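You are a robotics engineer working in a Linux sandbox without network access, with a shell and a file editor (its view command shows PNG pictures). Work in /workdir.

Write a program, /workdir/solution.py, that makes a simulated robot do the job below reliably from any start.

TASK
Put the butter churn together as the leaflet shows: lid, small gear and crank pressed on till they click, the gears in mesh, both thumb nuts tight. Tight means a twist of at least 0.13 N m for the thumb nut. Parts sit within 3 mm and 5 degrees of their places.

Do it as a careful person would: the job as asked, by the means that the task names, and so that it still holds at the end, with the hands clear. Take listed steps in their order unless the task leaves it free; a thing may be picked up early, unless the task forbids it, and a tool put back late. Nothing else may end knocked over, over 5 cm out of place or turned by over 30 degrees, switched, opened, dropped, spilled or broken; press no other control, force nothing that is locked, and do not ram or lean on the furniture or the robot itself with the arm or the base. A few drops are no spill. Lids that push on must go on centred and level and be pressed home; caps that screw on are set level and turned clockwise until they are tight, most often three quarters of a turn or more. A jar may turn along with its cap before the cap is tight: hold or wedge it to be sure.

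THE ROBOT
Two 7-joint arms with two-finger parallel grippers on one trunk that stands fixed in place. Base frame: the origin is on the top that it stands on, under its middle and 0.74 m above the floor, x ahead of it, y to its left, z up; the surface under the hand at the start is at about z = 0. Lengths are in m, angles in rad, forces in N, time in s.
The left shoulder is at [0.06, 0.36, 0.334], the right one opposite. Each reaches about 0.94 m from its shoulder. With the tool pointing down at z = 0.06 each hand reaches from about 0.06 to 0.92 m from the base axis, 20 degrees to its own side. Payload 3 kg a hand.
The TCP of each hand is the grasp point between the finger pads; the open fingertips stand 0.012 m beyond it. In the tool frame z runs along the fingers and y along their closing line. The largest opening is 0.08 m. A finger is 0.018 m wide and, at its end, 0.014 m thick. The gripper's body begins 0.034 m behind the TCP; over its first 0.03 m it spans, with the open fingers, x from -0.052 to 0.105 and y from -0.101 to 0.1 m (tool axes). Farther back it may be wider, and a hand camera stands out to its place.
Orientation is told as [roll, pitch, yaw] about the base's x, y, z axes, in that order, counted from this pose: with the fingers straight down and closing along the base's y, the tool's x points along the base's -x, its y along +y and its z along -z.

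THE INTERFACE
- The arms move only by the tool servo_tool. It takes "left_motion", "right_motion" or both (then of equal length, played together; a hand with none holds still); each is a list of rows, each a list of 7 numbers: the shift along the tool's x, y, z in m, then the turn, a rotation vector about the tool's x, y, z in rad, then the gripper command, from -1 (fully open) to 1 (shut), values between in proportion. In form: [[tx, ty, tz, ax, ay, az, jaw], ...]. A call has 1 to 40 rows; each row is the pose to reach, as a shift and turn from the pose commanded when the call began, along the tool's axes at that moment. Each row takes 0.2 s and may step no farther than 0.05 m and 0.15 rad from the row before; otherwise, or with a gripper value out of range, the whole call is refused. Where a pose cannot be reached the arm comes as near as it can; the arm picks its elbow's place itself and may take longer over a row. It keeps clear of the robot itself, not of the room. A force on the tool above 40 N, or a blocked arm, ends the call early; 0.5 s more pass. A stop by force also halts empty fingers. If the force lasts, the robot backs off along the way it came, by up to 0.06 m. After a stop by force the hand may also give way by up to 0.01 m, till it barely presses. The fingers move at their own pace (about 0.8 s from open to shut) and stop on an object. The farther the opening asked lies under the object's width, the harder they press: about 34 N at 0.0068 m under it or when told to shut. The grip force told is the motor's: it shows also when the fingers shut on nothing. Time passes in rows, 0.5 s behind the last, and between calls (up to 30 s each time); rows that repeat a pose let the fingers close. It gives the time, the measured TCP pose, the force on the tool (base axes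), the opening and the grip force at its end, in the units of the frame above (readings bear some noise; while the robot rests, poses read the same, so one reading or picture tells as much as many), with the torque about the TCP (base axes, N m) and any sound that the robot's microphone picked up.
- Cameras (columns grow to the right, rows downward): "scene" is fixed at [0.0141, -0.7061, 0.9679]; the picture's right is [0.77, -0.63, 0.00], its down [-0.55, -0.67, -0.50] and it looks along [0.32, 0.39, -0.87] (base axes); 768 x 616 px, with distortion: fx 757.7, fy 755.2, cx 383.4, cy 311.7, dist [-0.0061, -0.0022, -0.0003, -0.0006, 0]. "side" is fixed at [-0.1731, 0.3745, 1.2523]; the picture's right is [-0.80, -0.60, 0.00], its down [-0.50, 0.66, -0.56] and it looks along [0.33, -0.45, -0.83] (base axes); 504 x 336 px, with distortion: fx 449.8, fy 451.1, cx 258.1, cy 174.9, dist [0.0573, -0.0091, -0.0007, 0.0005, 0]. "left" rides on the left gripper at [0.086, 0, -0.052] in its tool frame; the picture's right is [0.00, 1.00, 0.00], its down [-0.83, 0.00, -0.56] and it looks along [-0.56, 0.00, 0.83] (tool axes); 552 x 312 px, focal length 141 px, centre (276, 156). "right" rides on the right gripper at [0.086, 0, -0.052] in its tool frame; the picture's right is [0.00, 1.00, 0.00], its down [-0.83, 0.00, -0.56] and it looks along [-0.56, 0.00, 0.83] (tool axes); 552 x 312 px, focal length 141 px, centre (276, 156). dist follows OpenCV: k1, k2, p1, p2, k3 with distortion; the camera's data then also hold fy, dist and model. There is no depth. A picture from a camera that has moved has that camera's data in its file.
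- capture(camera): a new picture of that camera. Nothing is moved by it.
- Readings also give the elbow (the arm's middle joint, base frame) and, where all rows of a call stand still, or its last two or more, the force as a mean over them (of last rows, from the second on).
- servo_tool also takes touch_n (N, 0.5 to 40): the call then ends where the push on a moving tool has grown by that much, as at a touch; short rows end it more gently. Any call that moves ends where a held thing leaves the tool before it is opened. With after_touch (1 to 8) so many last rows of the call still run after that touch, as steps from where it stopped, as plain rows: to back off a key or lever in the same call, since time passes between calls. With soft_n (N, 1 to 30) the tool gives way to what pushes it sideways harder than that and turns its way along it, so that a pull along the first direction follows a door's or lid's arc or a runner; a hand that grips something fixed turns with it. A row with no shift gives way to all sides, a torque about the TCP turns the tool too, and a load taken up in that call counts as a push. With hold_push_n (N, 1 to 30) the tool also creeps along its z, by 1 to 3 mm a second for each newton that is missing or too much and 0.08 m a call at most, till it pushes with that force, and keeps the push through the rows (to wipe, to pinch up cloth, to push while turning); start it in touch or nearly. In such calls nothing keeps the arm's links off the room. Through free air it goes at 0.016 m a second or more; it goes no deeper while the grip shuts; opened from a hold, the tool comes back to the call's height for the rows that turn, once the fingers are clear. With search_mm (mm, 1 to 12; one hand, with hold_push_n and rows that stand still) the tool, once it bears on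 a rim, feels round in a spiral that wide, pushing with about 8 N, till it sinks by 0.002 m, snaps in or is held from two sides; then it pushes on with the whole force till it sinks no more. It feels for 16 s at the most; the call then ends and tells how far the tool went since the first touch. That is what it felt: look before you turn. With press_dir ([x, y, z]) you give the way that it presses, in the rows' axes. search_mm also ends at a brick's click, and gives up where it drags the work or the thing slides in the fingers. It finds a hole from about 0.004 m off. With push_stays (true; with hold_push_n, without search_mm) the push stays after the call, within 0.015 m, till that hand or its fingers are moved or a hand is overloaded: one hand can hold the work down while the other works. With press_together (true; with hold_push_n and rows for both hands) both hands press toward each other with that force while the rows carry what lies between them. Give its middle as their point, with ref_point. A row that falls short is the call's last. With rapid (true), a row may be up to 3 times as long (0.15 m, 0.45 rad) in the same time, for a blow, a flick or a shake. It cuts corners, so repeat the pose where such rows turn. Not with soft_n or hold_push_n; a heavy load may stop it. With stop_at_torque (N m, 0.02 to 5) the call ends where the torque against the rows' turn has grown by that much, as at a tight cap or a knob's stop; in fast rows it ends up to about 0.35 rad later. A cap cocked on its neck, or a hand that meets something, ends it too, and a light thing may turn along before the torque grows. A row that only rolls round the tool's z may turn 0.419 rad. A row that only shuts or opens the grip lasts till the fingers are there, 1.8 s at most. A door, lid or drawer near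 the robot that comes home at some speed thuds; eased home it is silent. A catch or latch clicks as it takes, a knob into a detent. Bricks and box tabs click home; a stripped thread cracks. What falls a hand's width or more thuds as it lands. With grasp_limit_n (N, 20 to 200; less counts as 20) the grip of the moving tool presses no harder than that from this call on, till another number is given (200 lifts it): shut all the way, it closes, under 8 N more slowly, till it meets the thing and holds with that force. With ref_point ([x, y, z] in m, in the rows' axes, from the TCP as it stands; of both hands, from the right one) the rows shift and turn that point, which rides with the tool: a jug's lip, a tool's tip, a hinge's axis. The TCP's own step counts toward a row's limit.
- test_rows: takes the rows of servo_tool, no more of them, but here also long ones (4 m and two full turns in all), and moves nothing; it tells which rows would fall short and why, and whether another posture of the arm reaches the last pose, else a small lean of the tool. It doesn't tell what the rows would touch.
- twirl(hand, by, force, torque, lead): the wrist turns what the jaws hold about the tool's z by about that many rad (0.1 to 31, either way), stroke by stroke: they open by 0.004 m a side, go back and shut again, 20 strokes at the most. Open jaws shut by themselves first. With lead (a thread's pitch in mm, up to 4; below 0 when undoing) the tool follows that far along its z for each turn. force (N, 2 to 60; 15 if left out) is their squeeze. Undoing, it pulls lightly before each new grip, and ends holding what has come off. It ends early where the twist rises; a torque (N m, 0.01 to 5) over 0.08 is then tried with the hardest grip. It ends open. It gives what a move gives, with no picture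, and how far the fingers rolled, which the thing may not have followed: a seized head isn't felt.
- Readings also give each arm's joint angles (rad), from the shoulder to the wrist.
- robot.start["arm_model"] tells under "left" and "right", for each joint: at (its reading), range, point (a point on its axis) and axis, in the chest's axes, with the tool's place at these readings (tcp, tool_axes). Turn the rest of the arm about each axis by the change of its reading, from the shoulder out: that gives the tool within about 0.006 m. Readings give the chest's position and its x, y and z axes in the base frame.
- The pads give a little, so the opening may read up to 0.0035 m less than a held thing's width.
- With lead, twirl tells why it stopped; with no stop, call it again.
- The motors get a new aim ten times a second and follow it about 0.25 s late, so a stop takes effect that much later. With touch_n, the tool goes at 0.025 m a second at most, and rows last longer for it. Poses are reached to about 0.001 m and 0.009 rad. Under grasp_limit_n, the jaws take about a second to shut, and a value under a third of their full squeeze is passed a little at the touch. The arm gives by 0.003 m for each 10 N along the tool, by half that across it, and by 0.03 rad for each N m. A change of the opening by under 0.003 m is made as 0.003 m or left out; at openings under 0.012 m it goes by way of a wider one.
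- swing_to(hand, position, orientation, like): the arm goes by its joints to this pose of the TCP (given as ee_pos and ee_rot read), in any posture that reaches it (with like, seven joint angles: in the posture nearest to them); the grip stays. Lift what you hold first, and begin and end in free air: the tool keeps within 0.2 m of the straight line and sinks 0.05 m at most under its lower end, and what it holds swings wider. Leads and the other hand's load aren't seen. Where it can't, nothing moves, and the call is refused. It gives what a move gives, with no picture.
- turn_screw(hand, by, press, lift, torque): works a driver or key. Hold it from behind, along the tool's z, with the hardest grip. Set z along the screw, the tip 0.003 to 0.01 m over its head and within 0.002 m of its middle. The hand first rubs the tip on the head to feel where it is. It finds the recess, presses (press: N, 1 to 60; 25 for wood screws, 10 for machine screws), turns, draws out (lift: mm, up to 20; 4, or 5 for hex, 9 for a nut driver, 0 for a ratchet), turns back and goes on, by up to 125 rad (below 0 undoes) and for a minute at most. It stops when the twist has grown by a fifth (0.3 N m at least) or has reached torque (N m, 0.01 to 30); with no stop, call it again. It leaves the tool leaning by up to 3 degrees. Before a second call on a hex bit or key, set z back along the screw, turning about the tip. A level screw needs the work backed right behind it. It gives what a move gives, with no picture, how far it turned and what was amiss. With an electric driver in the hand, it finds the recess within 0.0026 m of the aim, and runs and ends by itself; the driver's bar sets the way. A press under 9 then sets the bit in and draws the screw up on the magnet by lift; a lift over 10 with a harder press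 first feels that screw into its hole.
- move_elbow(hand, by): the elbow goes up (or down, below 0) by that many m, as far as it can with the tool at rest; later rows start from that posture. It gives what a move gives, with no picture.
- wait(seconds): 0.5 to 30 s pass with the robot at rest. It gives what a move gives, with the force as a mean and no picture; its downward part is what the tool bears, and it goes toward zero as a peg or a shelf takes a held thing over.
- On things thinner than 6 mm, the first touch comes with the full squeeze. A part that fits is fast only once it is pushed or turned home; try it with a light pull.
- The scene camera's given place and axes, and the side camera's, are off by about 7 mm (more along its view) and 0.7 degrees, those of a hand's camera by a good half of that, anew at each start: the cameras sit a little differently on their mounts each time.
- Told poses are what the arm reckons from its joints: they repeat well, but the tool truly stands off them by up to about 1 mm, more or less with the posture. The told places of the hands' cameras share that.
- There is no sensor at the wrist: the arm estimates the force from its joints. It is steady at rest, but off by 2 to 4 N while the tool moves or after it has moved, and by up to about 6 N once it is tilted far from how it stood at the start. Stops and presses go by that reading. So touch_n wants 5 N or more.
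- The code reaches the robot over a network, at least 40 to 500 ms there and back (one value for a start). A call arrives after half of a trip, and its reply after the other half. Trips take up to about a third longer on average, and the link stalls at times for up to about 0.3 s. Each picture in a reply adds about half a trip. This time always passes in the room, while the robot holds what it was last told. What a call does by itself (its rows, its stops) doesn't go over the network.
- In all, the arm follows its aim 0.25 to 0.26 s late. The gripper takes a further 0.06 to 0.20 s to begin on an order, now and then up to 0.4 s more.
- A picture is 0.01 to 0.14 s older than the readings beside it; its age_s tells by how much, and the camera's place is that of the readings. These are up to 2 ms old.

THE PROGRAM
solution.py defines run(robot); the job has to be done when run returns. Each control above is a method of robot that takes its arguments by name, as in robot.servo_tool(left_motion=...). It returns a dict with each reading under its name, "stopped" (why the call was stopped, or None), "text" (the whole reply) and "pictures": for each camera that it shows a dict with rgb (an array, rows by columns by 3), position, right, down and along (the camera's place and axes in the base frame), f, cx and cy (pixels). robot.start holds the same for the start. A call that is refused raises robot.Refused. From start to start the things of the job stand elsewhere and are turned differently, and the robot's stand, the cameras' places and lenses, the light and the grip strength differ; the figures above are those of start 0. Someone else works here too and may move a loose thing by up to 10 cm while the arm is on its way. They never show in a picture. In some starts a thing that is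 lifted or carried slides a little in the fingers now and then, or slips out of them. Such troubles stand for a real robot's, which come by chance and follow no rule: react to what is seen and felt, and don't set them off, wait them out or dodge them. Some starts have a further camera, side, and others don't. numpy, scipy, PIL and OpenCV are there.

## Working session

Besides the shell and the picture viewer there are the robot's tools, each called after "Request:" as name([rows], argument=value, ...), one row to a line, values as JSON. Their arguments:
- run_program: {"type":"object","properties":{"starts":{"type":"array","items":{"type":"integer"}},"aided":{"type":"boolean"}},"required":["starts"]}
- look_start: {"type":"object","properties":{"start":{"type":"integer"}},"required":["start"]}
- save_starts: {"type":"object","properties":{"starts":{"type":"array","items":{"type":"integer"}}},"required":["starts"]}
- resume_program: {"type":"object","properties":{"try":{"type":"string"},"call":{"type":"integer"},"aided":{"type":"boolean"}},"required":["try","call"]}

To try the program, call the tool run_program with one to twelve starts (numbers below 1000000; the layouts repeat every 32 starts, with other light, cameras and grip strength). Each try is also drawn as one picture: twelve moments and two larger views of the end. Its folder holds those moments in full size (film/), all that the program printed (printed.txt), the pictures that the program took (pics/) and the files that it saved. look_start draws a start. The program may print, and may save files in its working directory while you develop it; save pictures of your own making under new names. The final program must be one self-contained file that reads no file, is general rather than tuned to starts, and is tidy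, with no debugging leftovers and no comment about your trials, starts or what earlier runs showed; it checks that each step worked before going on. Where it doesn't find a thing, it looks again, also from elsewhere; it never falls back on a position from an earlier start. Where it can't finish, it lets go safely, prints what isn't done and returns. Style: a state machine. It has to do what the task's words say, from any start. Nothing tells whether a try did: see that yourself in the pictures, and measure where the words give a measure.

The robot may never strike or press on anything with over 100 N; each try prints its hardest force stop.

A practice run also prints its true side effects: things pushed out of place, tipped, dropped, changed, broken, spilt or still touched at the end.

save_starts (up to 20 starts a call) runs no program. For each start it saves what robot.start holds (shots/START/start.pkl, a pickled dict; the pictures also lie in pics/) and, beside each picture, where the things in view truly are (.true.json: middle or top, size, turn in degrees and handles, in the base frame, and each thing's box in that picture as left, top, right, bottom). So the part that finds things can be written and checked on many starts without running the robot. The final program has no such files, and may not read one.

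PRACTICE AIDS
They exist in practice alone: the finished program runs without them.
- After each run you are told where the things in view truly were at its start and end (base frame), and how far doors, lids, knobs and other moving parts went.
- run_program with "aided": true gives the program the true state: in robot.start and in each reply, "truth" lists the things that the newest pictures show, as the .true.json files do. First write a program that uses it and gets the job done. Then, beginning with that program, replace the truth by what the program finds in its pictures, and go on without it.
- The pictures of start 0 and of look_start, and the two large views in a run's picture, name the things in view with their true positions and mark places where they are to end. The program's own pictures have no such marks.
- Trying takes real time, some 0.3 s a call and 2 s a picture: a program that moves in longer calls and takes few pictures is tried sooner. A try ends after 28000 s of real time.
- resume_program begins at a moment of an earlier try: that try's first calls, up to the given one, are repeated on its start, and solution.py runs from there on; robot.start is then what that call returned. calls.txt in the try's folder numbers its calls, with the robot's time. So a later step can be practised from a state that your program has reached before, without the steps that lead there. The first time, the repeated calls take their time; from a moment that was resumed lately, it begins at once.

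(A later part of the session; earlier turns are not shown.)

```bash
cd /workdir && wc -l src/*.py dev/*.py && cat src/a_head.py src/b_shapes.py
```

```text
    84 src/a_head.py
   231 src/b_shapes.py
   114 src/c_kin.py
   113 src/d_arm.py
   151 src/e_room.py
   176 src/f_plan.py
   160 src/g_see.py
    63 src/h_find.py
     8 dev/aid.py
    52 dev/ba.py
    18 dev/cam.py
    21 dev/col.py
    23 dev/ex1.py
    46 dev/ex10.py
    28 dev/ex11.py
    27 dev/ex12.py
    27 dev/ex2.py
    28 dev/ex3.py
    38 dev/ex4.py
    22 dev/ex5.py
    19 dev/ex6.py
    29 dev/ex7.py
    35 dev/ex8.py
    40 dev/ex9.py
    23 dev/fing.py
   108 dev/fing2.py
    19 dev/fitmast.py
    42 dev/fitmast2.py
    39 dev/fitmast3.py
    32 dev/fitmast4.py
    20 dev/kin.py
    25 dev/lay.py
    14 dev/lay2.py
    78 dev/lib0.py
    12 dev/load.py
    25 dev/logger.py
    26 dev/meas.py
    21 dev/meas2.py
     9 dev/meas3.py
    17 dev/mont.py
    22 dev/ov.py
    93 dev/plantest.py
    53 dev/runlog.py
    12 dev/sv1.py
    10 dev/t1.py
     4 dev/t10.py
    38 dev/t2.py
    15 dev/t3.py
    15 dev/t4.py
    23 dev/t5.py
    11 dev/t6.py
    13 dev/t7.py
     7 dev/t8.py
    21 dev/t9.py
    32 dev/tab.py
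    27 dev/tab2.py
    20 dev/tab3.py
     8 dev/truth.py
  2487 total
"""Puts the butter churn together with two arms, from what their cameras show.

Lengths are in metres, angles in radians, poses are 4 x 4 matrices in the base frame.
The tables of shapes are written in millimetres.
"""
from copy import copy
from dataclasses import dataclass, replace
from enum import Enum, auto
from functools import cached_property
from itertools import product

import cv2
import numpy as np
from scipy.spatial.distance import cdist
from scipy.spatial.transform import Rotation

MM = 1e-3
DEG = np.pi / 180


class Trouble(Exception):
    """A step did not work out; the state machine decides what to do about it."""


# ---------------------------------------------------------------- poses

def shift(x=0.0, y=0.0, z=0.0):
    pose = np.eye(4)
    pose[:3, 3] = x, y, z
    return pose


def turn(x=0.0, y=0.0, z=0.0):
    pose = np.eye(4)
    pose[:3, :3] = cv2.Rodrigues(np.array([x, y, z], float))[0]
    return pose


def inverse(pose):
    return np.linalg.inv(pose)


def apply(pose, points):
    return np.asarray(points) @ pose[:3, :3].T + pose[:3, 3]


def rotvec(pose):
    return Rotation.from_matrix(pose[..., :3, :3]).as_rotvec()


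def heading(pose):
    return np.arctan2(pose[1, 0], pose[0, 0])


def wrap(angle):
    return (angle + np.pi) % (2 * np.pi) - np.pi


def length(vectors):
    return np.linalg.norm(vectors, axis=-1)


def unit(vectors):
    return vectors / np.maximum(length(vectors), 1e-12)[..., None]


def grid(*axes):
    return np.stack(np.meshgrid(*axes, indexing="ij"), -1).reshape(-1, len(axes))


def beads(start, end, radius, count):
    """A row of spheres (x, y, z, radius)."""
    return np.c_[np.linspace(start, end, count), np.full(count, radius)]


DOWN = turn(y=np.pi)
ROUND = np.arange(0, 360, 15) * DEG


def pointing(x, y, z, yaw, lean=0.0):
    """The tool's pose, fingers down; a lean above zero raises the hand's camera."""
    return shift(x, y, z) @ turn(z=yaw) @ turn(y=lean) @ DOWN


# ---------------------------------------------------------------- shapes

def _outside(*excess):
    """Signed distance from how far a point exceeds each of a solid's bounds."""
    excess = np.stack(excess)
    return np.sqrt((np.maximum(excess, 0) ** 2).sum(0)) + np.minimum(excess.max(0), 0)


def _slab(origin, rays, low, high):
    """Where rays enter and leave the space between two bounds."""
    rays = np.where(np.abs(rays) < 1e-9, 1e-9, rays)
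    first, second = (low - origin) / rays, (high - origin) / rays
    return np.minimum(first, second), np.maximum(first, second)


def _line(start, end, step):
    """Points along an edge, each with the edge's direction."""
    start, end = np.asarray(start), np.asarray(end)
    count = int(length(end - start) / step) + 1
    shares = (np.arange(count)[:, None] + 0.5) / count
    return np.c_[start + shares * (end - start), np.tile(unit(end - start), (count, 1))]


class Round:
    """An upright cylinder. Its edges that show are named by b(ottom), s(ides) and t(op)."""

    def __init__(self, radius, bottom, top, colour=None, edges="bst", x=0.0, y=0.0):
        self.radius, self.colour, self.edges = radius * MM, colour, edges
        self.low, self.high = np.array([(x - radius, y - radius, bottom), (x + radius, y + radius, top)]) * MM

    @property
    def middle(self):
        return (self.low + self.high)[:2] / 2

    def distance(self, p):
        return _outside(length(p[..., :2] - self.middle) - self.radius,
                        np.maximum(self.low[2] - p[..., 2], p[..., 2] - self.high[2]))

    def hit(self, origin, rays):
        start = origin[:2] - self.middle
        speed = (rays[:, :2] ** 2).sum(1) + 1e-12
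        nearest = -(rays[:, :2] @ start) / speed
        half = nearest ** 2 - (start @ start - self.radius ** 2) / speed
        enter, leave = _slab(origin[2], rays[:, 2], self.low[2], self.high[2])
        enter = np.maximum(enter, nearest - np.sqrt(np.abs(half)))
        leave = np.minimum(leave, nearest + np.sqrt(np.abs(half)))
        return np.where((half > 0) & (enter < leave) & (enter > 0), enter, np.inf)

    def outline(self, eye, step):
        angles = np.linspace(0, 2 * np.pi, int(2 * np.pi * self.radius / step) + 4, endpoint=False)
        cos, sin = np.cos(angles), np.sin(angles)
        ring = self.middle + self.radius * np.c_[cos, sin]
        rows = [np.c_[ring, 0 * cos + z, -sin, cos, 0 * cos]
                for z, name in ((self.low[2], "b"), (self.high[2], "t")) if name in self.edges]
        x, y = eye[:2] - self.middle
        if "s" in self.edges and np.hypot(x, y) > self.radius:
            for angle in np.arctan2(y, x) + np.array([-1, 1]) * np.arccos(self.radius / np.hypot(x, y)):
                foot = self.middle + self.radius * np.array([np.cos(angle), np.sin(angle)])
                rows.append(_line([*foot, self.low[2]], [*foot, self.high[2]], step))
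        return rows


class Block:
    """A box along its part's axes. Its edges that show are named as a cylinder's."""

    def __init__(self, xs, ys, zs, colour=None, edges="bst"):
        self.low, self.high = np.array([xs, ys, zs]).T * MM
        self.colour, self.edges = colour, edges

    def distance(self, p):
        return _outside(*np.moveaxis(np.maximum(self.low - p, p - self.high), -1, 0))

    def hit(self, origin, rays):
        enter, leave = _slab(origin, rays, self.low, self.high)
        enter = enter.max(1)
        return np.where((enter < leave.min(1)) & (enter > 0), enter, np.inf)

    def outline(self, eye, step):
        (x0, y0, z0), (x1, y1, z1) = self.low, self.high
        corners = [(x0, y0), (x1, y0), (x1, y1), (x0, y1)]
        return [_line(start, end, step) for a, b in zip(corners, corners[1:] + corners[:1])
                for name, start, end in (("b", (*a, z0), (*b, z0)), ("s", (*a, z0), (*a, z1)),
                                         ("t", (*a, z1), (*b, z1))) if name in self.edges]


class Balls:
    """A set of spheres (x, y, z, radius)."""

    colour = None

    def __init__(self, spheres):
        self.centres, self.radii = spheres[:, :3], spheres[:, 3]
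        self.low = (self.centres - self.radii[:, None]).min(0)
        self.high = (self.centres + self.radii[:, None]).max(0)

    def distance(self, p):
        return (cdist(p, self.centres) - self.radii).min(1)

    def hit(self, origin, rays):
        offsets = self.centres - origin
        nearest = rays @ offsets.T
        half = nearest ** 2 - (offsets ** 2).sum(1) + self.radii ** 2
        enter = nearest - np.sqrt(np.abs(half))
        return np.where((half > 0) & (enter > 0), enter, np.inf).min(1)


class Shape:
    """Solids that move together."""

    def __init__(self, *solids):
        self.solids = solids
        self.bounds = Block(*np.c_[np.min([s.low for s in solids], 0), np.max([s.high for s in solids], 0)] / MM)

    def distance(self, pose, points, limit=np.inf):
        """How far the points are from it; beyond the limit, a lower bound will do."""
        local = apply(inverse(pose), points)
        distances = self.bounds.distance(local)
        near = distances < limit
        if near.any():
            distances[near] = np.min([solid.distance(local[near]) for solid in self.solids], 0)
        return distances

    def hit(self, pose, origin, rays, opaque=False):
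        """How far rays of unit length go before they meet it, or else its opaque solids."""
        origin, rays = apply(inverse(pose), origin), rays @ pose[:3, :3]
        return np.min([np.full(len(rays), np.inf)] + [solid.hit(origin, rays) for solid in self.solids
                                                      if not (opaque and solid.colour == "glass")], 0)

    def spheres(self):
        """Spheres that cover it roughly."""
        size = self.bounds.high - self.bounds.low
        counts = np.ceil(size / max(0.02, size.max() / 5))
        centres = self.bounds.low + (grid(*map(np.arange, counts)) + 0.5) * size / counts
        radius = 0.6 * (size / counts).max()
        centres = centres[self.distance(np.eye(4), centres) < radius]
        return np.c_[centres, np.full(len(centres), radius)]


# ---------------------------------------------------------------- the parts and their places

@dataclass
class Grip:
    """Where the middle of the pads goes, and the closing line; without one, any way round the part's axis."""
    point: tuple
    width: float
    across: tuple = None
    fits: bool = True


class Kind(Shape):
    """A part: its solids, its grips, and the poses in which it can lie on the table (upright first)."""

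    def __init__(self, name, solids, grips=(), rests=(np.eye(4),), symmetry=0):
        super().__init__(*solids)
        self.name, self.grips, self.rests = name, grips, rests
        self.symmetry = symmetry
        self.middle = np.r_[(self.bounds.low + self.bounds.high)[:2] / 2, 0]


def _post(radius, bottom, top, colour, edges="bst", ys=0.0):
    return [Round(radius, bottom, top, colour, edges, x, ys) for x in (-42, 42)]


LEAFLET = Kind("leaflet", [Block((-210, 210), (-3, 3), (0, 328), "pale"), Block((-210, 210), (0, 70), (60, 290))],
               rests=[shift(y=-0.0965) @ turn(x=-36 * DEG)], symmetry=1)
JAR = Kind("jar", [Round(58, 0, 125, "glass"), Round(54, 8, 125, "glass", "t")])
PADDLE = Kind("paddle", [Block((-51.5, 51.5), (-3, 3), (0, 62), "wood"), Block((-3, 3), (-51.5, 51.5), (0, 62), "wood"),
                         Round(4, 62, 148, "steel", "st")],
              [Grip((0, 0, 133), 8)], symmetry=4)
LID = Kind("lid", [Round(61, 8, 13, "pale", "t"), Round(54, 0, 8, edges=""), Round(11.5, 13, 24, "brass"),
                   Round(8, 13, 25, "brass", y=36), Round(3, 25, 44, "steel", "st", y=36), *_post(3, 13, 68, "steel", "st")],
           [Grip((0, 0, 21.7), 23)], symmetry=1)
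SMALL_GEAR = Kind("small gear", [Round(12.5, 0, 8, "brass"), Round(7.5, 8, 16, "brass"), Round(4.2, 8, 16, edges="t")],
                  [Grip((0, 0, 16), 15)])
LARGE_GEAR = Kind("large gear", [Round(24.5, 0, 8, "red"), Round(9, 8, 20, "red", "s"), Round(9, 20, 48, "steel"),
                                 Round(5, 48, 57, "steel")],
                  [Grip((0, 0, 39), 18)])
SLEEVE = Kind("sleeve", [Round(8, 0, 32, "black"), Round(4, 0, 32, edges="t")], [Grip((0, 0, 29), 15.8)])
BRIDGE = Kind("bridge", [Block((-54, 54), (-11, 11), (0, 9), "green"), Block((-16, 16), (11, 52), (0, 9), "green"),
                         Round(12.5, 0, 9, edges="t", y=36), Round(9.5, 0, 9, edges="t", y=36), *_post(6, 0, 9, None, "t")],
              [Grip((0, 20.5, 8.7), 63, (0, 1, 0)), Grip((0, 26, 8.7), 32, (1, 0, 0))], symmetry=1)
NUT = Kind("thumb nut", [Round(12.4, 0, 13, "brass"), Round(3.3, 0, 13, edges="t")], [Grip((0, 0, 10.2), 24.5)])
CRANK = Kind("crank", [Round(9.5, 0, 16, "steel"), Block((0, 64), (-7, 7), (0, 4), "steel"),
                       Round(6.5, 4, 18, "wood", "s", 57.5), Round(10.5, 18, 37, "wood", "s", 57.5)],
             [Grip((0, 0, 10.7), 19, (0, 1, 0)), Grip((57.5, 0, 28), 21.6, (1, 0, 0), fits=False)],
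             rests=[np.eye(4), shift(z=0.0094) @ turn(x=81 * DEG), shift(z=0.0094) @ turn(x=-81 * DEG)], symmetry=1)


@dataclass
class Step:
    """A step of the leaflet: the part's foot in the churn's frame, and its height where the part first meets the churn."""
    kind: Kind
    seat: tuple
    entry: float
    clicks: bool = False

    def pose(self):
        return shift(*np.array(self.seat) * MM)


STEPS = [Step(PADDLE, (0, 0, 8), 125), Step(LID, (0, 0, 117), 156, True), Step(SMALL_GEAR, (0, 0, 143), 156, True),
         Step(LARGE_GEAR, (0, 36, 142), 161), Step(SLEEVE, (42, 0, 130), 185), Step(SLEEVE, (-42, 0, 130), 185),
         Step(BRIDGE, (0, 0, 162), 199), Step(NUT, (42, 0, 171), 185), Step(NUT, (-42, 0, 171), 185),
         Step(CRANK, (0, 36, 190), 199, True)]


def moved(solid, offset):
    twin = copy(solid)
    twin.low, twin.high = solid.low + offset, solid.high + offset
    return twin


def churn_after(count):
    """The jar with that many parts on. Of the paddle, which may stand turned any way, it has the shaft alone."""
    solids = [moved(solid, step.pose()[:3, 3]) for step in STEPS[:count]
              for solid in (step.kind.solids[-1:] if step.kind is PADDLE else step.kind.solids)]
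    return Kind("churn", [*JAR.solids, *solids], symmetry=int(count > 1))


@dataclass(eq=False)
class Thing:
    """A shape at a place, and the room that the arms leave round it."""
    kind: Shape
    pose: np.ndarray
    margin: float = 0.006

    @property
    def upright(self):
        return self.pose[2, 2] > 0.99
```

```bash
cd /workdir && cat src/c_kin.py src/d_arm.py
```

```text
# ---------------------------------------------------------------- the robot's body

def hand_spheres(opening):
    """Spheres that fill the gripper, in the tool's frame; the fingers come first."""
    half = opening / MM / 2
    fingers = [beads((-3, side * (half + y), z), (3, side * (half + y), z), radius, 2)
               for side in (-1, 1) for y, z, radius in ((7, 5, 7), (8, -5, 7), (14, -16, 9), (16, -27, 9))]
    body = [beads((x, -91, -44), (x, 91, -44), 10, 14) for x in (-9, 9)]
    body += [beads((0, -80, -62), (0, 80, -62), 23, 8), beads((0, -77, -82), (0, 77, -82), 27, 7),
             beads((-38, 0, -57), (-38, 0, -80), 19, 2), beads((92, 0, -65), (92, 0, -65), 21, 1),
             beads((40, 0, -98), (68, 0, -80), 12, 2), beads((0, -58, -125), (0, 58, -125), 29, 2),
             beads((0, 0, -135), (0, 0, -240), 47, 4)]
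    return np.vstack(fingers + body) * MM


FINGER_SPHERES = 16
PAD_MIDDLE = 4.8 * MM
MAST = Shape(Round(52, 0, 35), Block((-35, 35), (-35, 35), (0, 82)), Balls(MM * np.vstack([
    beads((4, 0, 90), (-150, 0, 620), 19, 30), beads((-130, 0, 670), (-110, 0, 820), 80, 3)])))
PEDESTAL = Shape(Round(82, 0, 90), Round(62, 90, 400), Block((-155, 0), (-97, 97), (0, 60)), Round(70, 0, 120, x=-45))


class Chain:
    """Forward and inverse kinematics of one arm, for many postures at once."""

    NEAR_SPHERES = 13

    def __init__(self, model, chest):
        self.rest = np.array(model["at"])
        self.axes = unit(np.array(model["axis"]))
        self.points = np.array(model["point"]) + chest
        self.low, self.high = np.array(model["range"]).T
        self.tcp = shift(*(np.array(model["tcp"]) + chest))
        self.tcp[:3, :3] = Rotation.from_matrix(np.array(model["tool_axes"]).T).as_matrix()
        self.foot = shift(*self.points[0, :2])
        self.sense = np.sign(self.axes[0, 2])
        shoulder, upper, elbow, wrist = self.points[[1, 2, 3, 4]]
        forearm = self.axes[4] * ((wrist - elbow) @ self.axes[4])
        across = self.axes[[1, 3, 5]]
        rows = [(1, beads(shoulder - 0.07 * across[0], shoulder + 0.07 * across[0], 0.062, 3)),
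                (1, beads(0.7 * shoulder + 0.3 * upper, 0.2 * shoulder + 0.8 * upper, 0.062, 4)),
                (2, beads(elbow - 0.06 * across[1], elbow + 0.06 * across[1], 0.06, 3)),
                (3, beads(wrist - 0.8 * forearm, wrist - 0.55 * forearm, 0.062, 3)),
                (4, beads(wrist - 0.4 * forearm + 0.06 * across[2], wrist + 0.075 * across[2], 0.052, 4)),
                (5, beads(wrist, wrist, 0.06, 1))]
        self.link_of = np.concatenate([[link] * len(spheres) for link, spheres in rows])
        self.link_spheres = np.vstack([spheres for _, spheres in rows])

    def links(self, postures):
        """How each link has moved from its place in the model: postures x 7 x 4 x 4."""
        angles = np.atleast_2d(postures) - self.rest
        steps = np.tile(np.eye(4), angles.shape + (1, 1))
        turns = Rotation.from_rotvec((angles[..., None] * self.axes).reshape(-1, 3)).as_matrix()
        steps[..., :3, :3] = turns.reshape(-1, 7, 3, 3)
        steps[..., :3, 3] = self.points - np.einsum("nkij,kj->nki", steps[..., :3, :3], self.points)
        for k in range(1, 7):
            steps[:, k] = steps[:, k - 1] @ steps[:, k]
        return steps

    def tool(self, postures):
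        return self.links(postures)[:, 6] @ self.tcp

    def spheres(self, postures, carried):
        """Centres and radii of the links' spheres, then of those carried in the tool's frame."""
        rest = np.vstack([self.link_spheres[:, :3], apply(self.tcp, carried[:, :3])])
        moves = self.links(postures)[:, np.r_[self.link_of, [6] * len(carried)]]
        centres = np.einsum("nkij,kj->nki", moves[..., :3, :3], rest) + moves[..., :3, 3]
        return centres, np.r_[self.link_spheres[:, 3], carried[:, 3]]

    def guess(self, targets, swivel):
        """Elbow-up postures that point the arm at the targets."""
        flange = targets[:, :3, 3] - 0.2 * targets[:, :3, 2] - self.foot[:3, 3]
        bearing = np.arctan2(flange[:, 1], flange[:, 0])
        far = np.clip((np.hypot(flange[:, 0], flange[:, 1]) - 0.3) / 0.45, 0, 1)
        roll = wrap(np.arctan2(-targets[:, 0, 1], targets[:, 1, 1]) - bearing)
        zero = np.zeros(len(targets))
        return np.stack([self.sense * bearing - swivel, far - 0.2, zero + swivel, 2.8 - 1.7 * far, zero,
                         0.6 + 0.4 * far, -self.sense * roll], axis=1)

    def solve(self, targets, postures):
        """Postures near the given ones, with the same third joint, that reach the targets; and which do."""
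        postures = np.array(np.broadcast_to(postures, (len(targets), 7)))
        free = [0, 1, 3, 4, 5, 6]
        for _ in range(14):
            links = self.links(postures)
            tool = links[:, 6] @ self.tcp
            error = np.c_[targets[:, :3, 3] - tool[:, :3, 3],
                          0.25 * rotvec(targets[:, :3, :3] @ tool[:, :3, :3].transpose(0, 2, 1))]
            if np.abs(error).max() < 1e-4:
                break
            axes = np.einsum("nkij,kj->nki", links[..., :3, :3], self.axes)
            points = np.einsum("nkij,kj->nki", links[..., :3, :3], self.points) + links[..., :3, 3]
            jacobian = np.concatenate([np.cross(axes, tool[:, None, :3, 3] - points), 0.25 * axes], 2)[:, free]
            step = np.linalg.solve(jacobian @ jacobian.transpose(0, 2, 1) + 3e-4 * np.eye(6),
                                   jacobian @ error[..., None])[..., 0]
            postures[:, free] += step / np.maximum(1, np.abs(step).max(1, keepdims=True) / 0.6)
            postures[:, :6] = np.clip(postures[:, :6], self.low[:6], self.high[:6])
        middle = (self.low[6] + self.high[6]) / 2
        postures[:, 6] = middle + wrap(postures[:, 6] - middle)
        return postures, length(error) < 1e-3

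    def all_round(self, distances, heights, rolls):
        """Easy postures all round the shoulder, with the fingers down."""
        x, y = self.foot[:2, 3]
        poses = np.array([pointing(x + r * np.cos(a), y + r * np.sin(a), z, a + roll)
                          for a, r, z, roll in grid(ROUND, distances, heights, rolls)])
        postures, good = self.solve(poses, self.guess(poses, 0.0))
        return postures[good & (self.slack(postures) > 0.2)]

    def slack(self, postures):
        """How far the joint nearest to its end is from it."""
        return np.minimum(postures - self.low, self.high - postures).min(-1)


# ---------------------------------------------------------------- moving one arm

class Arm:
    """One arm's readings and its plain motions. An opening of zero tells the fingers to shut."""

    GIVE = 0.3 * MM

    def __init__(self, robot, name):
        self.robot, self.name = robot, name
        self.chain = Chain(robot.start["arm_model"][name], np.array(robot.start["chest position"]))
        self.opening = 0.08
        self.load = self.hold = self.grip = None
        self.mount = np.eye(4)
        self.sounds = ""
        self.note(robot.start)
        self.parked = self.posture

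    def note(self, reply):
        self.pose = shift(*reply[f"{self.name}_ee_pos"])
        self.pose[:3, :3] = Rotation.from_euler("xyz", reply[f"{self.name}_ee_rot"]).as_matrix() @ DOWN[:3, :3]
        self.posture = np.array(reply[f"{self.name}_joint angles"])
        self.gap = reply[f"{self.name}_finger_gap"]
        self.push = reply[f"{self.name}_wrist_force"][2]
        self.twist = reply[f"{self.name}_moment"][2]
        self.sounds += " ".join(line for line in reply["text"].splitlines() if line.startswith("heard"))

    def carried(self):
        """Spheres that fill the hand and its load, in the tool's frame."""
        if self.load is None:
            return hand_spheres(self.gap)
        spheres = self.load.kind.spheres()
        return np.vstack([hand_spheres(self.gap), np.c_[apply(self.hold, spheres[:, :3]), spheres[:, 3]]])

    def body(self, posture, opening):
        centres, radii = self.chain.spheres(posture, hand_spheres(opening))
        return Thing(Shape(Balls(np.c_[centres[0], radii])), np.eye(4), 0.024)

    def holds(self):
        return self.load is not None and abs(self.gap - self.grip.width * MM) < 3 * MM

    def check(self, reply, may_stop=False):
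        """Takes the readings, and tells whether the call ended early."""
        self.note(reply)
        if self.load is not None and not self.holds():
            raise Trouble(f"the {self.load.kind.name} is no longer held as it was taken")
        if reply["stopped"] and not may_stop:
            raise Trouble(reply["stopped"])
        return bool(reply["stopped"])

    def play(self, rows, **options):
        """Rows of a shift, a turn and, if it is to change, the opening."""
        motion = []
        for row in rows:
            self.opening = row[6] if len(row) > 6 else self.opening
            motion.append([float(value) for value in (*row[:6], np.clip(1 - self.opening / 0.04, -1, 1))])
        return self.check(self.robot.servo_tool(**{f"{self.name}_motion": motion}, **options), bool(options))

    def rows_to(self, target, pace=0.045):
        step = inverse(self.pose) @ target
        row = np.r_[step[:3, 3], rotvec(step)]
        count = min(int(max(length(row[:3]) / pace, length(row[3:]) / 0.14)) + 1, 39)
        return [row * (k + 1) / count for k in range(count)]

    def miss(self, target):
        step = inverse(self.pose) @ target
        return max(length(step[:3, 3]), 0.06 * length(rotvec(step)))

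    def move(self, target):
        self.play(self.rows_to(target))
        if self.miss(target) > 0.015:
            raise Trouble(f"the {self.name} arm fell short")

    def settle(self, target):
        """Moves till the hand stands still at the very pose."""
        for _ in range(3):
            rows = self.rows_to(target, 0.03)
            self.play(rows + rows[-1:])
            if self.miss(target) < 0.6 * MM:
                return
        if self.miss(target) > 2 * MM:
            raise Trouble(f"the {self.name} arm fell short")

    def probe(self, target, force, pace):
        """Moves gently, and tells whether it touched something on the way."""
        return self.play(self.rows_to(target, pace), touch_n=force)

    def relax(self):
        """Takes back the push that a pressing call leaves."""
        if self.push > 4:
            self.play([np.r_[-self.GIVE * self.push * -self.pose[2, :3], 0, 0, 0]])

    def open(self, opening):
        self.load = None
        self.play([(0, 0, 0, 0, 0, 0, opening)])

    def shut(self):
        self.play([(0, 0, 0, 0, 0, 0, 0.0)])

    def swing(self, posture):
        """Goes by the joints, in stretches short enough to keep to the straight way between postures."""
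        count = int(np.abs(posture - self.posture)[:6].max() / 1.2) + 1
        for goal in np.linspace(self.posture, posture, count + 1)[1:]:
            pose = self.chain.tool(goal)[0]
            angles = Rotation.from_matrix((pose @ DOWN)[:3, :3]).as_euler("xyz")
            try:
                self.check(self.robot.swing_to(hand=self.name, position=pose[:3, 3].tolist(),
                                               orientation=angles.tolist(), like=goal.tolist()))
            except self.robot.Refused:
                self.follow(self.chain.tool(np.linspace(self.posture, goal, 4)[1:]))

    def follow(self, poses):
        for pose in poses:
            self.move(pose)
```

```bash
cd /workdir && cat src/e_room.py src/f_plan.py
```

```text
# ---------------------------------------------------------------- the room, and ways through it

@dataclass
class Lane:
    """A clear way straight down to a pose of the tool, from the posture at its top."""
    arm: Arm
    pose: np.ndarray
    top: np.ndarray
    posture: np.ndarray
    cost: float
    index: int
    sweep: float = 0.0


class Room:
    """What stands where. Till that is known, the arms keep above a floor as high as the tallest thing."""

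    LEVERS = np.array([0.7, 0.7, 0.4, 0.5, 0.25, 0.3, 0.13])
    TRAVEL_MARGIN = 0.012

    def __init__(self, arms):
        self.arms = arms
        self.fixtures = [Thing(MAST, np.eye(4))] + [Thing(PEDESTAL, arm.chain.foot, 0.027) for arm in arms]
        self.table = self.churn = None
        self.things = []
        self.floor = 0.265
        self.leeway = 0.0
        self.barred = []

    def other(self, arm):
        return self.arms[1 - self.arms.index(arm)]

    def walls(self):
        """Planes behind the table and beside it, each as its normal and its distance."""
        depth, width = self.table.kind.bounds.high[:2]
        ahead, left, middle = self.table.pose[:3, [0, 1, 3]].T
        return [(normal, normal @ middle + gap) for normal, gap in ((ahead, depth + 0.02), (left, width + 0.15), (-left, width + 0.15))]

    def clearance(self, arm, postures, opening=None):
        """How much room each posture leaves beyond all margins.

        With an opening, that is for the empty hand and the other arm parked; without, for both arms as they are now.
        """
        other = self.other(arm)
        body = other.body(other.parked, 0.08) if opening else other.body(other.posture, other.gap)
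        centres, radii = arm.chain.spheres(postures, hand_spheres(opening) if opening else arm.carried())
        links = len(arm.chain.link_spheres)
        room = centres[..., 2] - self.floor - 0.008
        room[:, links:links + FINGER_SPHERES] += 0.008
        room[:, :Chain.NEAR_SPHERES] = np.inf
        for normal, offset in self.walls():
            room = np.minimum(room, offset - centres @ normal)
        for thing in self.things + self.fixtures + [body]:
            part = np.s_[:, Chain.NEAR_SPHERES if thing.pose is arm.chain.foot else 0:]
            distances = thing.kind.distance(thing.pose, centres[part], radii[part[1]] + thing.margin + 0.03)
            room[part] = np.minimum(room[part], distances - thing.margin)
        return (room - radii + self.leeway * (radii > 0.015)).min(1)

    def lanes(self, arm, poses, opening, need, height, swivel=0.0):
        """The lanes to those poses that are clear for the needed rise; they go up to the height if they can."""
        poses = np.array(poses)
        postures = arm.chain.guess(poses, swivel)
        tops, room, slack = poses.copy(), np.full(len(poses), 0.015), np.full(len(poses), 0.5)
        usable, rising = np.ones(len(poses), bool), np.arange(len(poses))
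        most = max(need, height - poses[0, 2, 3])
        for rise in np.unique(np.r_[np.arange(0, need, 0.022), np.arange(need, most - 0.02, 0.04), need, most]):
            if not len(rising):
                break
            targets = shift(z=rise) @ poses[rising]
            found, good = arm.chain.solve(targets, postures[rising])
            good &= arm.chain.slack(found) > 0.07
            left = np.full(len(rising), -1.0)
            if good.any():
                left[good] = self.clearance(arm, found[good], opening)
            good &= left > 0
            usable[rising[~good]] &= rise > need
            rising = rising[good]
            postures[rising], tops[rising] = found[good], targets[good]
            room[rising] = np.minimum(room[rising], left[good] + (0.004 if rise == 0 else 0))
            slack[rising] = np.minimum(slack[rising], arm.chain.slack(found[good]))
        costs = (0.15 * np.abs(postures - arm.posture).max(1) - 100 * room - 2 * slack + abs(swivel)
                 + 8 * np.maximum(height - tops[:, 2, 3], 0))
        for lane in self.barred:
            usable &= (lane.arm is not arm) | (np.abs(postures - lane.posture).max(1) > 0.2)
        return [Lane(arm, poses[k], tops[k], postures[k], costs[k], k) for k in np.flatnonzero(usable)]

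    def clear_between(self, arm, start, goal):
        """Whether a swing keeps its distance; near an end, as much distance as that end has will do."""
        span = np.abs(goal - start) @ self.LEVERS
        shares = np.linspace(0, 1, int(span / 0.035) + 3)
        room = self.clearance(arm, start + shares[:, None] * (goal - start))
        wanted = np.minimum(room[0] + 0.05 * span * shares, room[-1] + 0.05 * span * (1 - shares)) - 0.003
        return np.all(room > np.minimum(wanted, self.TRAVEL_MARGIN))

    def waypoints(self, arm, start, goal):
        """Free postures that a swing may go by, high up all round the shoulder or near its ends; least detour first."""
        postures = arm.chain.all_round((0.33, 0.48, 0.62), (0.34, 0.48), [0.0])
        found = [np.c_[postures[:, :6], np.full(len(postures), roll)] for roll in (start[6], goal[6])]
        scatter = np.random.default_rng(0).normal(size=(300, 7)) * np.linspace(0.1, 0.6, 300)[:, None]
        found = np.vstack(found + [start + scatter, goal + scatter])
        found = found[(arm.chain.slack(found) > 0.05) & (arm.chain.tool(found)[:, 2, 2] < -0.5)]
        found = found[self.clearance(arm, found) > self.TRAVEL_MARGIN]
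        detours = [(np.abs(found - end) @ self.LEVERS) ** 2 for end in (start, goal)]
        return found[np.argsort(sum(detours))]

    def route(self, arm, goal):
        """The postures of a clear way to the goal. Two trees of ways grow from its ends till they meet."""
        if self.clear_between(arm, arm.posture, goal):
            return [goal]
        trees = [[arm.posture]], [[goal]]
        waypoints = self.waypoints(arm, arm.posture, goal)
        for node in np.vstack([waypoints[:400], waypoints[::-3]]):
            ways = []
            for tree in trees:
                nearest = sorted(tree[1:], key=lambda way: np.abs(way[-1] - node) @ self.LEVERS)[:1]
                ways += [way + [node] for way in tree[:1] + nearest if self.clear_between(arm, way[-1], node)][:1]
                tree += ways[-1:] if ways and ways[-1][0] is tree[0][0] else []
            if len(ways) == 2:
                return self.shorten(arm, ways[0] + ways[1][-2::-1])
        raise Trouble(f"no clear way for the {arm.name} arm")

    def shorten(self, arm, way):
        """What is needed of a way, without its first posture."""
        far = next(k for k in range(len(way) - 1, 0, -1) if k == 1 or self.clear_between(arm, way[0], way[k]))
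        return [way[far]] + (self.shorten(arm, way[far:]) if far < len(way) - 1 else [])

    def park(self, arm, busy):
        """Chooses a high posture for the arm that keeps away from the middle and from the space above a busy place."""
        postures = arm.chain.all_round((0.3, 0.42, 0.54), (0.45, 0.62), ROUND[[0, 6]])
        postures = postures[self.table.kind.distance(self.table.pose, arm.chain.tool(postures)[:, :3, 3] * (1, 1, 0)) < 0.4]
        centres, _ = arm.chain.spheres(postures, hand_spheres(0.08)[::8])
        crowding = sum(np.exp(-length(centres - (x, 0.0, 0.5)) / 0.15).sum(1) for x in (0.0, 0.35))
        crowding += 3000 * np.exp(-length(centres - (*busy[:2], 0.36)).min(1) / 0.03) + 0.1 * np.abs(postures[:, 0])
        crowding[self.clearance(arm, postures, 0.08) < self.TRAVEL_MARGIN] = np.inf
        x, y = (self.table.pose - arm.chain.foot)[:2, 3]
        for posture in postures[crowding.argsort()]:
            way = np.linspace(np.r_[arm.chain.sense * np.arctan2(y, x), posture[1:]], posture, 30)
            if self.clearance(arm, way, 0.08).min() > self.TRAVEL_MARGIN:
                arm.parked = posture
                return

    def swing(self, arm, goal):
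        for posture in self.route(arm, goal) if np.abs(goal - arm.posture).max() > 0.02 else ():
            arm.swing(posture)

    def travel(self, arm, goal):
        """Parks the other arm and takes this one to a posture."""
        other = self.other(arm)
        if np.abs(other.posture - other.parked).max() > 0.1:
            self.swing(other, other.parked)
        self.swing(arm, goal)


# ---------------------------------------------------------------- choosing grasps

SPARE = 12 * MM
HOVER = 0.055
LOOK_RISE = 0.016
TRAVEL_HEIGHT = 0.25


@dataclass
class Pick:
    """A way to take a thing; if it is direct, the thing goes straight to its place, else it is set down again."""
    thing: Thing
    grip: Grip
    lane: Lane
    direct: bool = False

    @property
    def hold(self):
        return inverse(self.lane.pose) @ self.thing.pose


def grasp_pose(thing, grip, yaw, lean):
    """The tool's pose for a grip; a leaning hand stands higher, so that its fingertips go no lower."""
    x, y, z = apply(thing.pose, np.array(grip.point) * MM)
    z = max(z, 9 * MM) + (7.2 * np.cos(lean) + 9.6 * abs(np.sin(lean)) - 7.2) * MM
    return pointing(x, y, z, yaw, lean) @ shift(z=-PAD_MIDDLE)


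def grasp_yaws(thing, grip):
    if grip.across is None and abs(thing.pose[2, 2]) > 0.9:
        return ROUND
    line = np.cross(thing.pose[:3, 2], (0, 0, 1)) if grip.across is None else thing.pose[:3, :3] @ grip.across
    return np.arctan2(line[1], line[0]) + np.array([-90, 90]) * DEG if abs(line[2]) < 0.2 else []


def upright_lean(hold):
    """How the hand leans while the thing that it holds stands upright."""
    return np.arctan2(hold[0, 2], -hold[2, 2])


class Planner:
    """Finds an arm and a grasp that put a part in its place, or else set it down where that can be done."""

    def __init__(self, room):
        self.room = room

    def choose(self, step, things):
        """The best pick for a step. Where room is scarce, the idle arm makes way, and then the margins shrink."""
        for self.room.leeway in (0.0, 3 * MM, 6 * MM):
            for busy in [self.room.churn, *things]:
                for arm in self.room.arms[::-1]:
                    self.room.park(arm, busy.pose[:3, 3])
                pick = self.direct(step, things, self.room.arms) or self.indirect(step, things)
                if pick:
                    return pick
        raise Trouble(f"no arm can take the {step.kind.name}")

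    def picks(self, arm, thing, leans, swivel=0.0):
        """The grasps that the arm can take, best first."""
        found = []
        margin, thing.margin = thing.margin, 0.5 * MM
        for grip in thing.kind.grips:
            choices = [(yaw, lean) for yaw in grasp_yaws(thing, grip) for lean in leans]
            if choices:
                poses = [grasp_pose(thing, grip, *choice) for choice in choices]
                height = TRAVEL_HEIGHT + grip.point[2] * MM / 2
                for lane in self.room.lanes(arm, poses, grip.width * MM + SPARE, HOVER, height, swivel):
                    lane.cost += 2 * abs(choices[lane.index][1])
                    found.append(Pick(thing, grip, lane))
        thing.margin = margin
        return sorted(found, key=lambda pick: pick.lane.cost)

    def direct(self, step, things, arms):
        """The best pick after which a part can go straight to its place."""
        options = []
        for thing, arm in product([thing for thing in things if thing.upright], arms):
            picks = [pick for pick in self.picks(arm, thing, [0.0]) if pick.grip.fits]
            for pick in picks[:1] if picks and picks[0].grip.across is None else picks:
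                lane = self.fitting(arm, step, pick.grip, pick.hold)
                if lane:
                    options.append((pick.lane.cost + lane.cost, replace(pick, direct=True)))
        return min(options, key=lambda option: option[0])[1] if options else None

    def indirect(self, step, things):
        """The best pick after which a part can be stood up somewhere better."""
        def cost(pick):
            lean = upright_lean(pick.hold)
            return pick.lane.cost + 12 * max(lean - 55 * DEG, -20 * DEG - lean, 0)

        leans = np.arange(-45, 61, 7.5 if self.room.leeway else 15) * DEG
        for swivel in (0.0, 0.6, -0.6):
            picks = [pick for thing, arm in product(things, self.room.arms) for pick in self.picks(arm, thing, leans, swivel)]
            for pick in sorted(picks, key=cost)[:6]:
                self.room.things.remove(pick.thing)
                staging = self.staging(pick.lane.arm, step, pick.grip, pick.hold)
                self.room.things.append(pick.thing)
                if staging:
                    return pick
        return None

    def seats(self, step):
        """The poses in which the step's part may go on, each with a cost. The lid keeps its posts from the robot."""
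        seat = self.room.churn.pose @ step.pose()
        if step.kind is BRIDGE:
            return [(seat, 0.0)]
        if step.kind is not LID:
            return [(seat @ turn(z=angle), 0.0) for angle in ROUND]
        away = min((seat[:2, 3] - thing.pose[:2, 3] for thing in self.room.fixtures), key=length)
        pin = np.arctan2(away[1], away[0]) - np.pi / 2
        weight = 4.0 if length(away) < 0.3 else 0.5
        return [(shift(*seat[:3, 3]) @ turn(z=pin + angle), weight * (abs(np.sin(angle)) + (np.cos(angle) < 0) / 4))
                for angle in ROUND]

    def fitting(self, arm, step, grip, hold):
        """The best lane for putting the held part on. A nut needs room for the hand to roll clockwise."""
        seats, costs = zip(*self.seats(step))
        poses = np.array(seats) @ inverse(hold)
        need = (step.entry - step.seat[2]) * MM + LOOK_RISE
        for swivel in (0.0, 0.5, -0.5):
            lanes = self.room.lanes(arm, poses, grip.width * MM + SPARE, need, TRAVEL_HEIGHT + grip.point[2] * MM, swivel)
            rolls = {lane.index: lane.posture[6] for lane in lanes}
            for lane in lanes:
                lane.cost += costs[lane.index]
                if step.kind is NUT:
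                    ahead = [rolls.get((lane.index - k) % len(ROUND), np.inf) for k in range(len(ROUND))]
                    lane.sweep = ROUND[np.argmin([abs(b - a) < 1 for a, b in zip(ahead, ahead[1:] + [np.inf])])]
                    lane.cost += 12 / lane.sweep if lane.sweep > 0.7 else np.inf
            best = min(lanes, key=lambda lane: lane.cost, default=None)
            if best and best.cost < np.inf:
                return best
        return None

    def can_fit(self, arm, step):
        thing = Thing(step.kind, np.eye(4))
        return any(self.fitting(arm, step, grip, inverse(grasp_pose(thing, grip, yaw, 0.0)))
                   for grip in step.kind.grips if grip.fits for yaw in grasp_yaws(thing, grip)[:2])

    def spots(self, arms, needed):
        """Places on the table with that much room round them and within easy reach of the arms, best first."""
        table = self.room.table
        size = table.kind.bounds.high - 0.1
        spots = apply(table.pose, grid(np.arange(-size[0], size[0], 0.02), np.arange(-size[1], size[1], 0.02), [0.0]))
        free = np.full(len(spots), 0.11)
        for thing in self.room.things + self.room.fixtures:
            tall = apply(thing.pose, thing.kind.bounds.high)[2] > 0.05
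            free = np.minimum(free, thing.kind.distance(thing.pose, spots + (0, 0, 0.01), 0.2) + (0 if tall else 0.02))
        strain = np.max([np.abs(length(spots - arm.chain.foot[:3, 3]) - 0.52) for arm in arms], 0)
        costs = 0.3 * np.maximum(strain - 0.1, 0) + 2 * np.maximum(strain - 0.2, 0) - free
        costs[(free < needed) | (spots[:, 0] < 0.15)] = np.inf
        found = []
        while costs.min() < np.inf and len(found) < 8:
            found.append(spots[costs.argmin()])
            costs[length(spots - found[-1]) < 0.07] = np.inf
        return found

    def staging(self, arm, step, grip, hold):
        """A lane for standing the held part up where it can be taken for its step."""
        kind = step.kind
        tips = np.array([0] if -20 * DEG < upright_lean(hold) < 45 * DEG else [0, 10, -10, 20, -20]) * DEG
        needed = min(length(kind.bounds.high - kind.middle) + 0.025, 0.09)
        for fitter in sorted(self.room.arms, key=lambda other: other is not arm):
            for spot in self.spots([arm, fitter], needed) if self.can_fit(fitter, step) else ():
                choices = [(shift(*spot) @ turn(z=yaw) @ shift(*-kind.middle), tip) for yaw in ROUND for tip in tips]
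                poses = [stand @ inverse(hold) @ shift(z=PAD_MIDDLE) @ turn(y=tip) @ shift(z=-PAD_MIDDLE)
                         for stand, tip in choices]
                lanes = self.room.lanes(arm, poses, grip.width * MM + SPARE, HOVER, TRAVEL_HEIGHT)
                lanes.sort(key=lambda lane: lane.cost + 6 * abs(choices[lane.index][1]))
                for lane in lanes[:5 if kind.symmetry else 1]:
                    self.room.things.append(Thing(kind, choices[lane.index][0]))
                    pick = self.direct(step, self.room.things[-1:], [fitter])
                    self.room.things.pop()
                    if pick:
                        return lane
        return None
```

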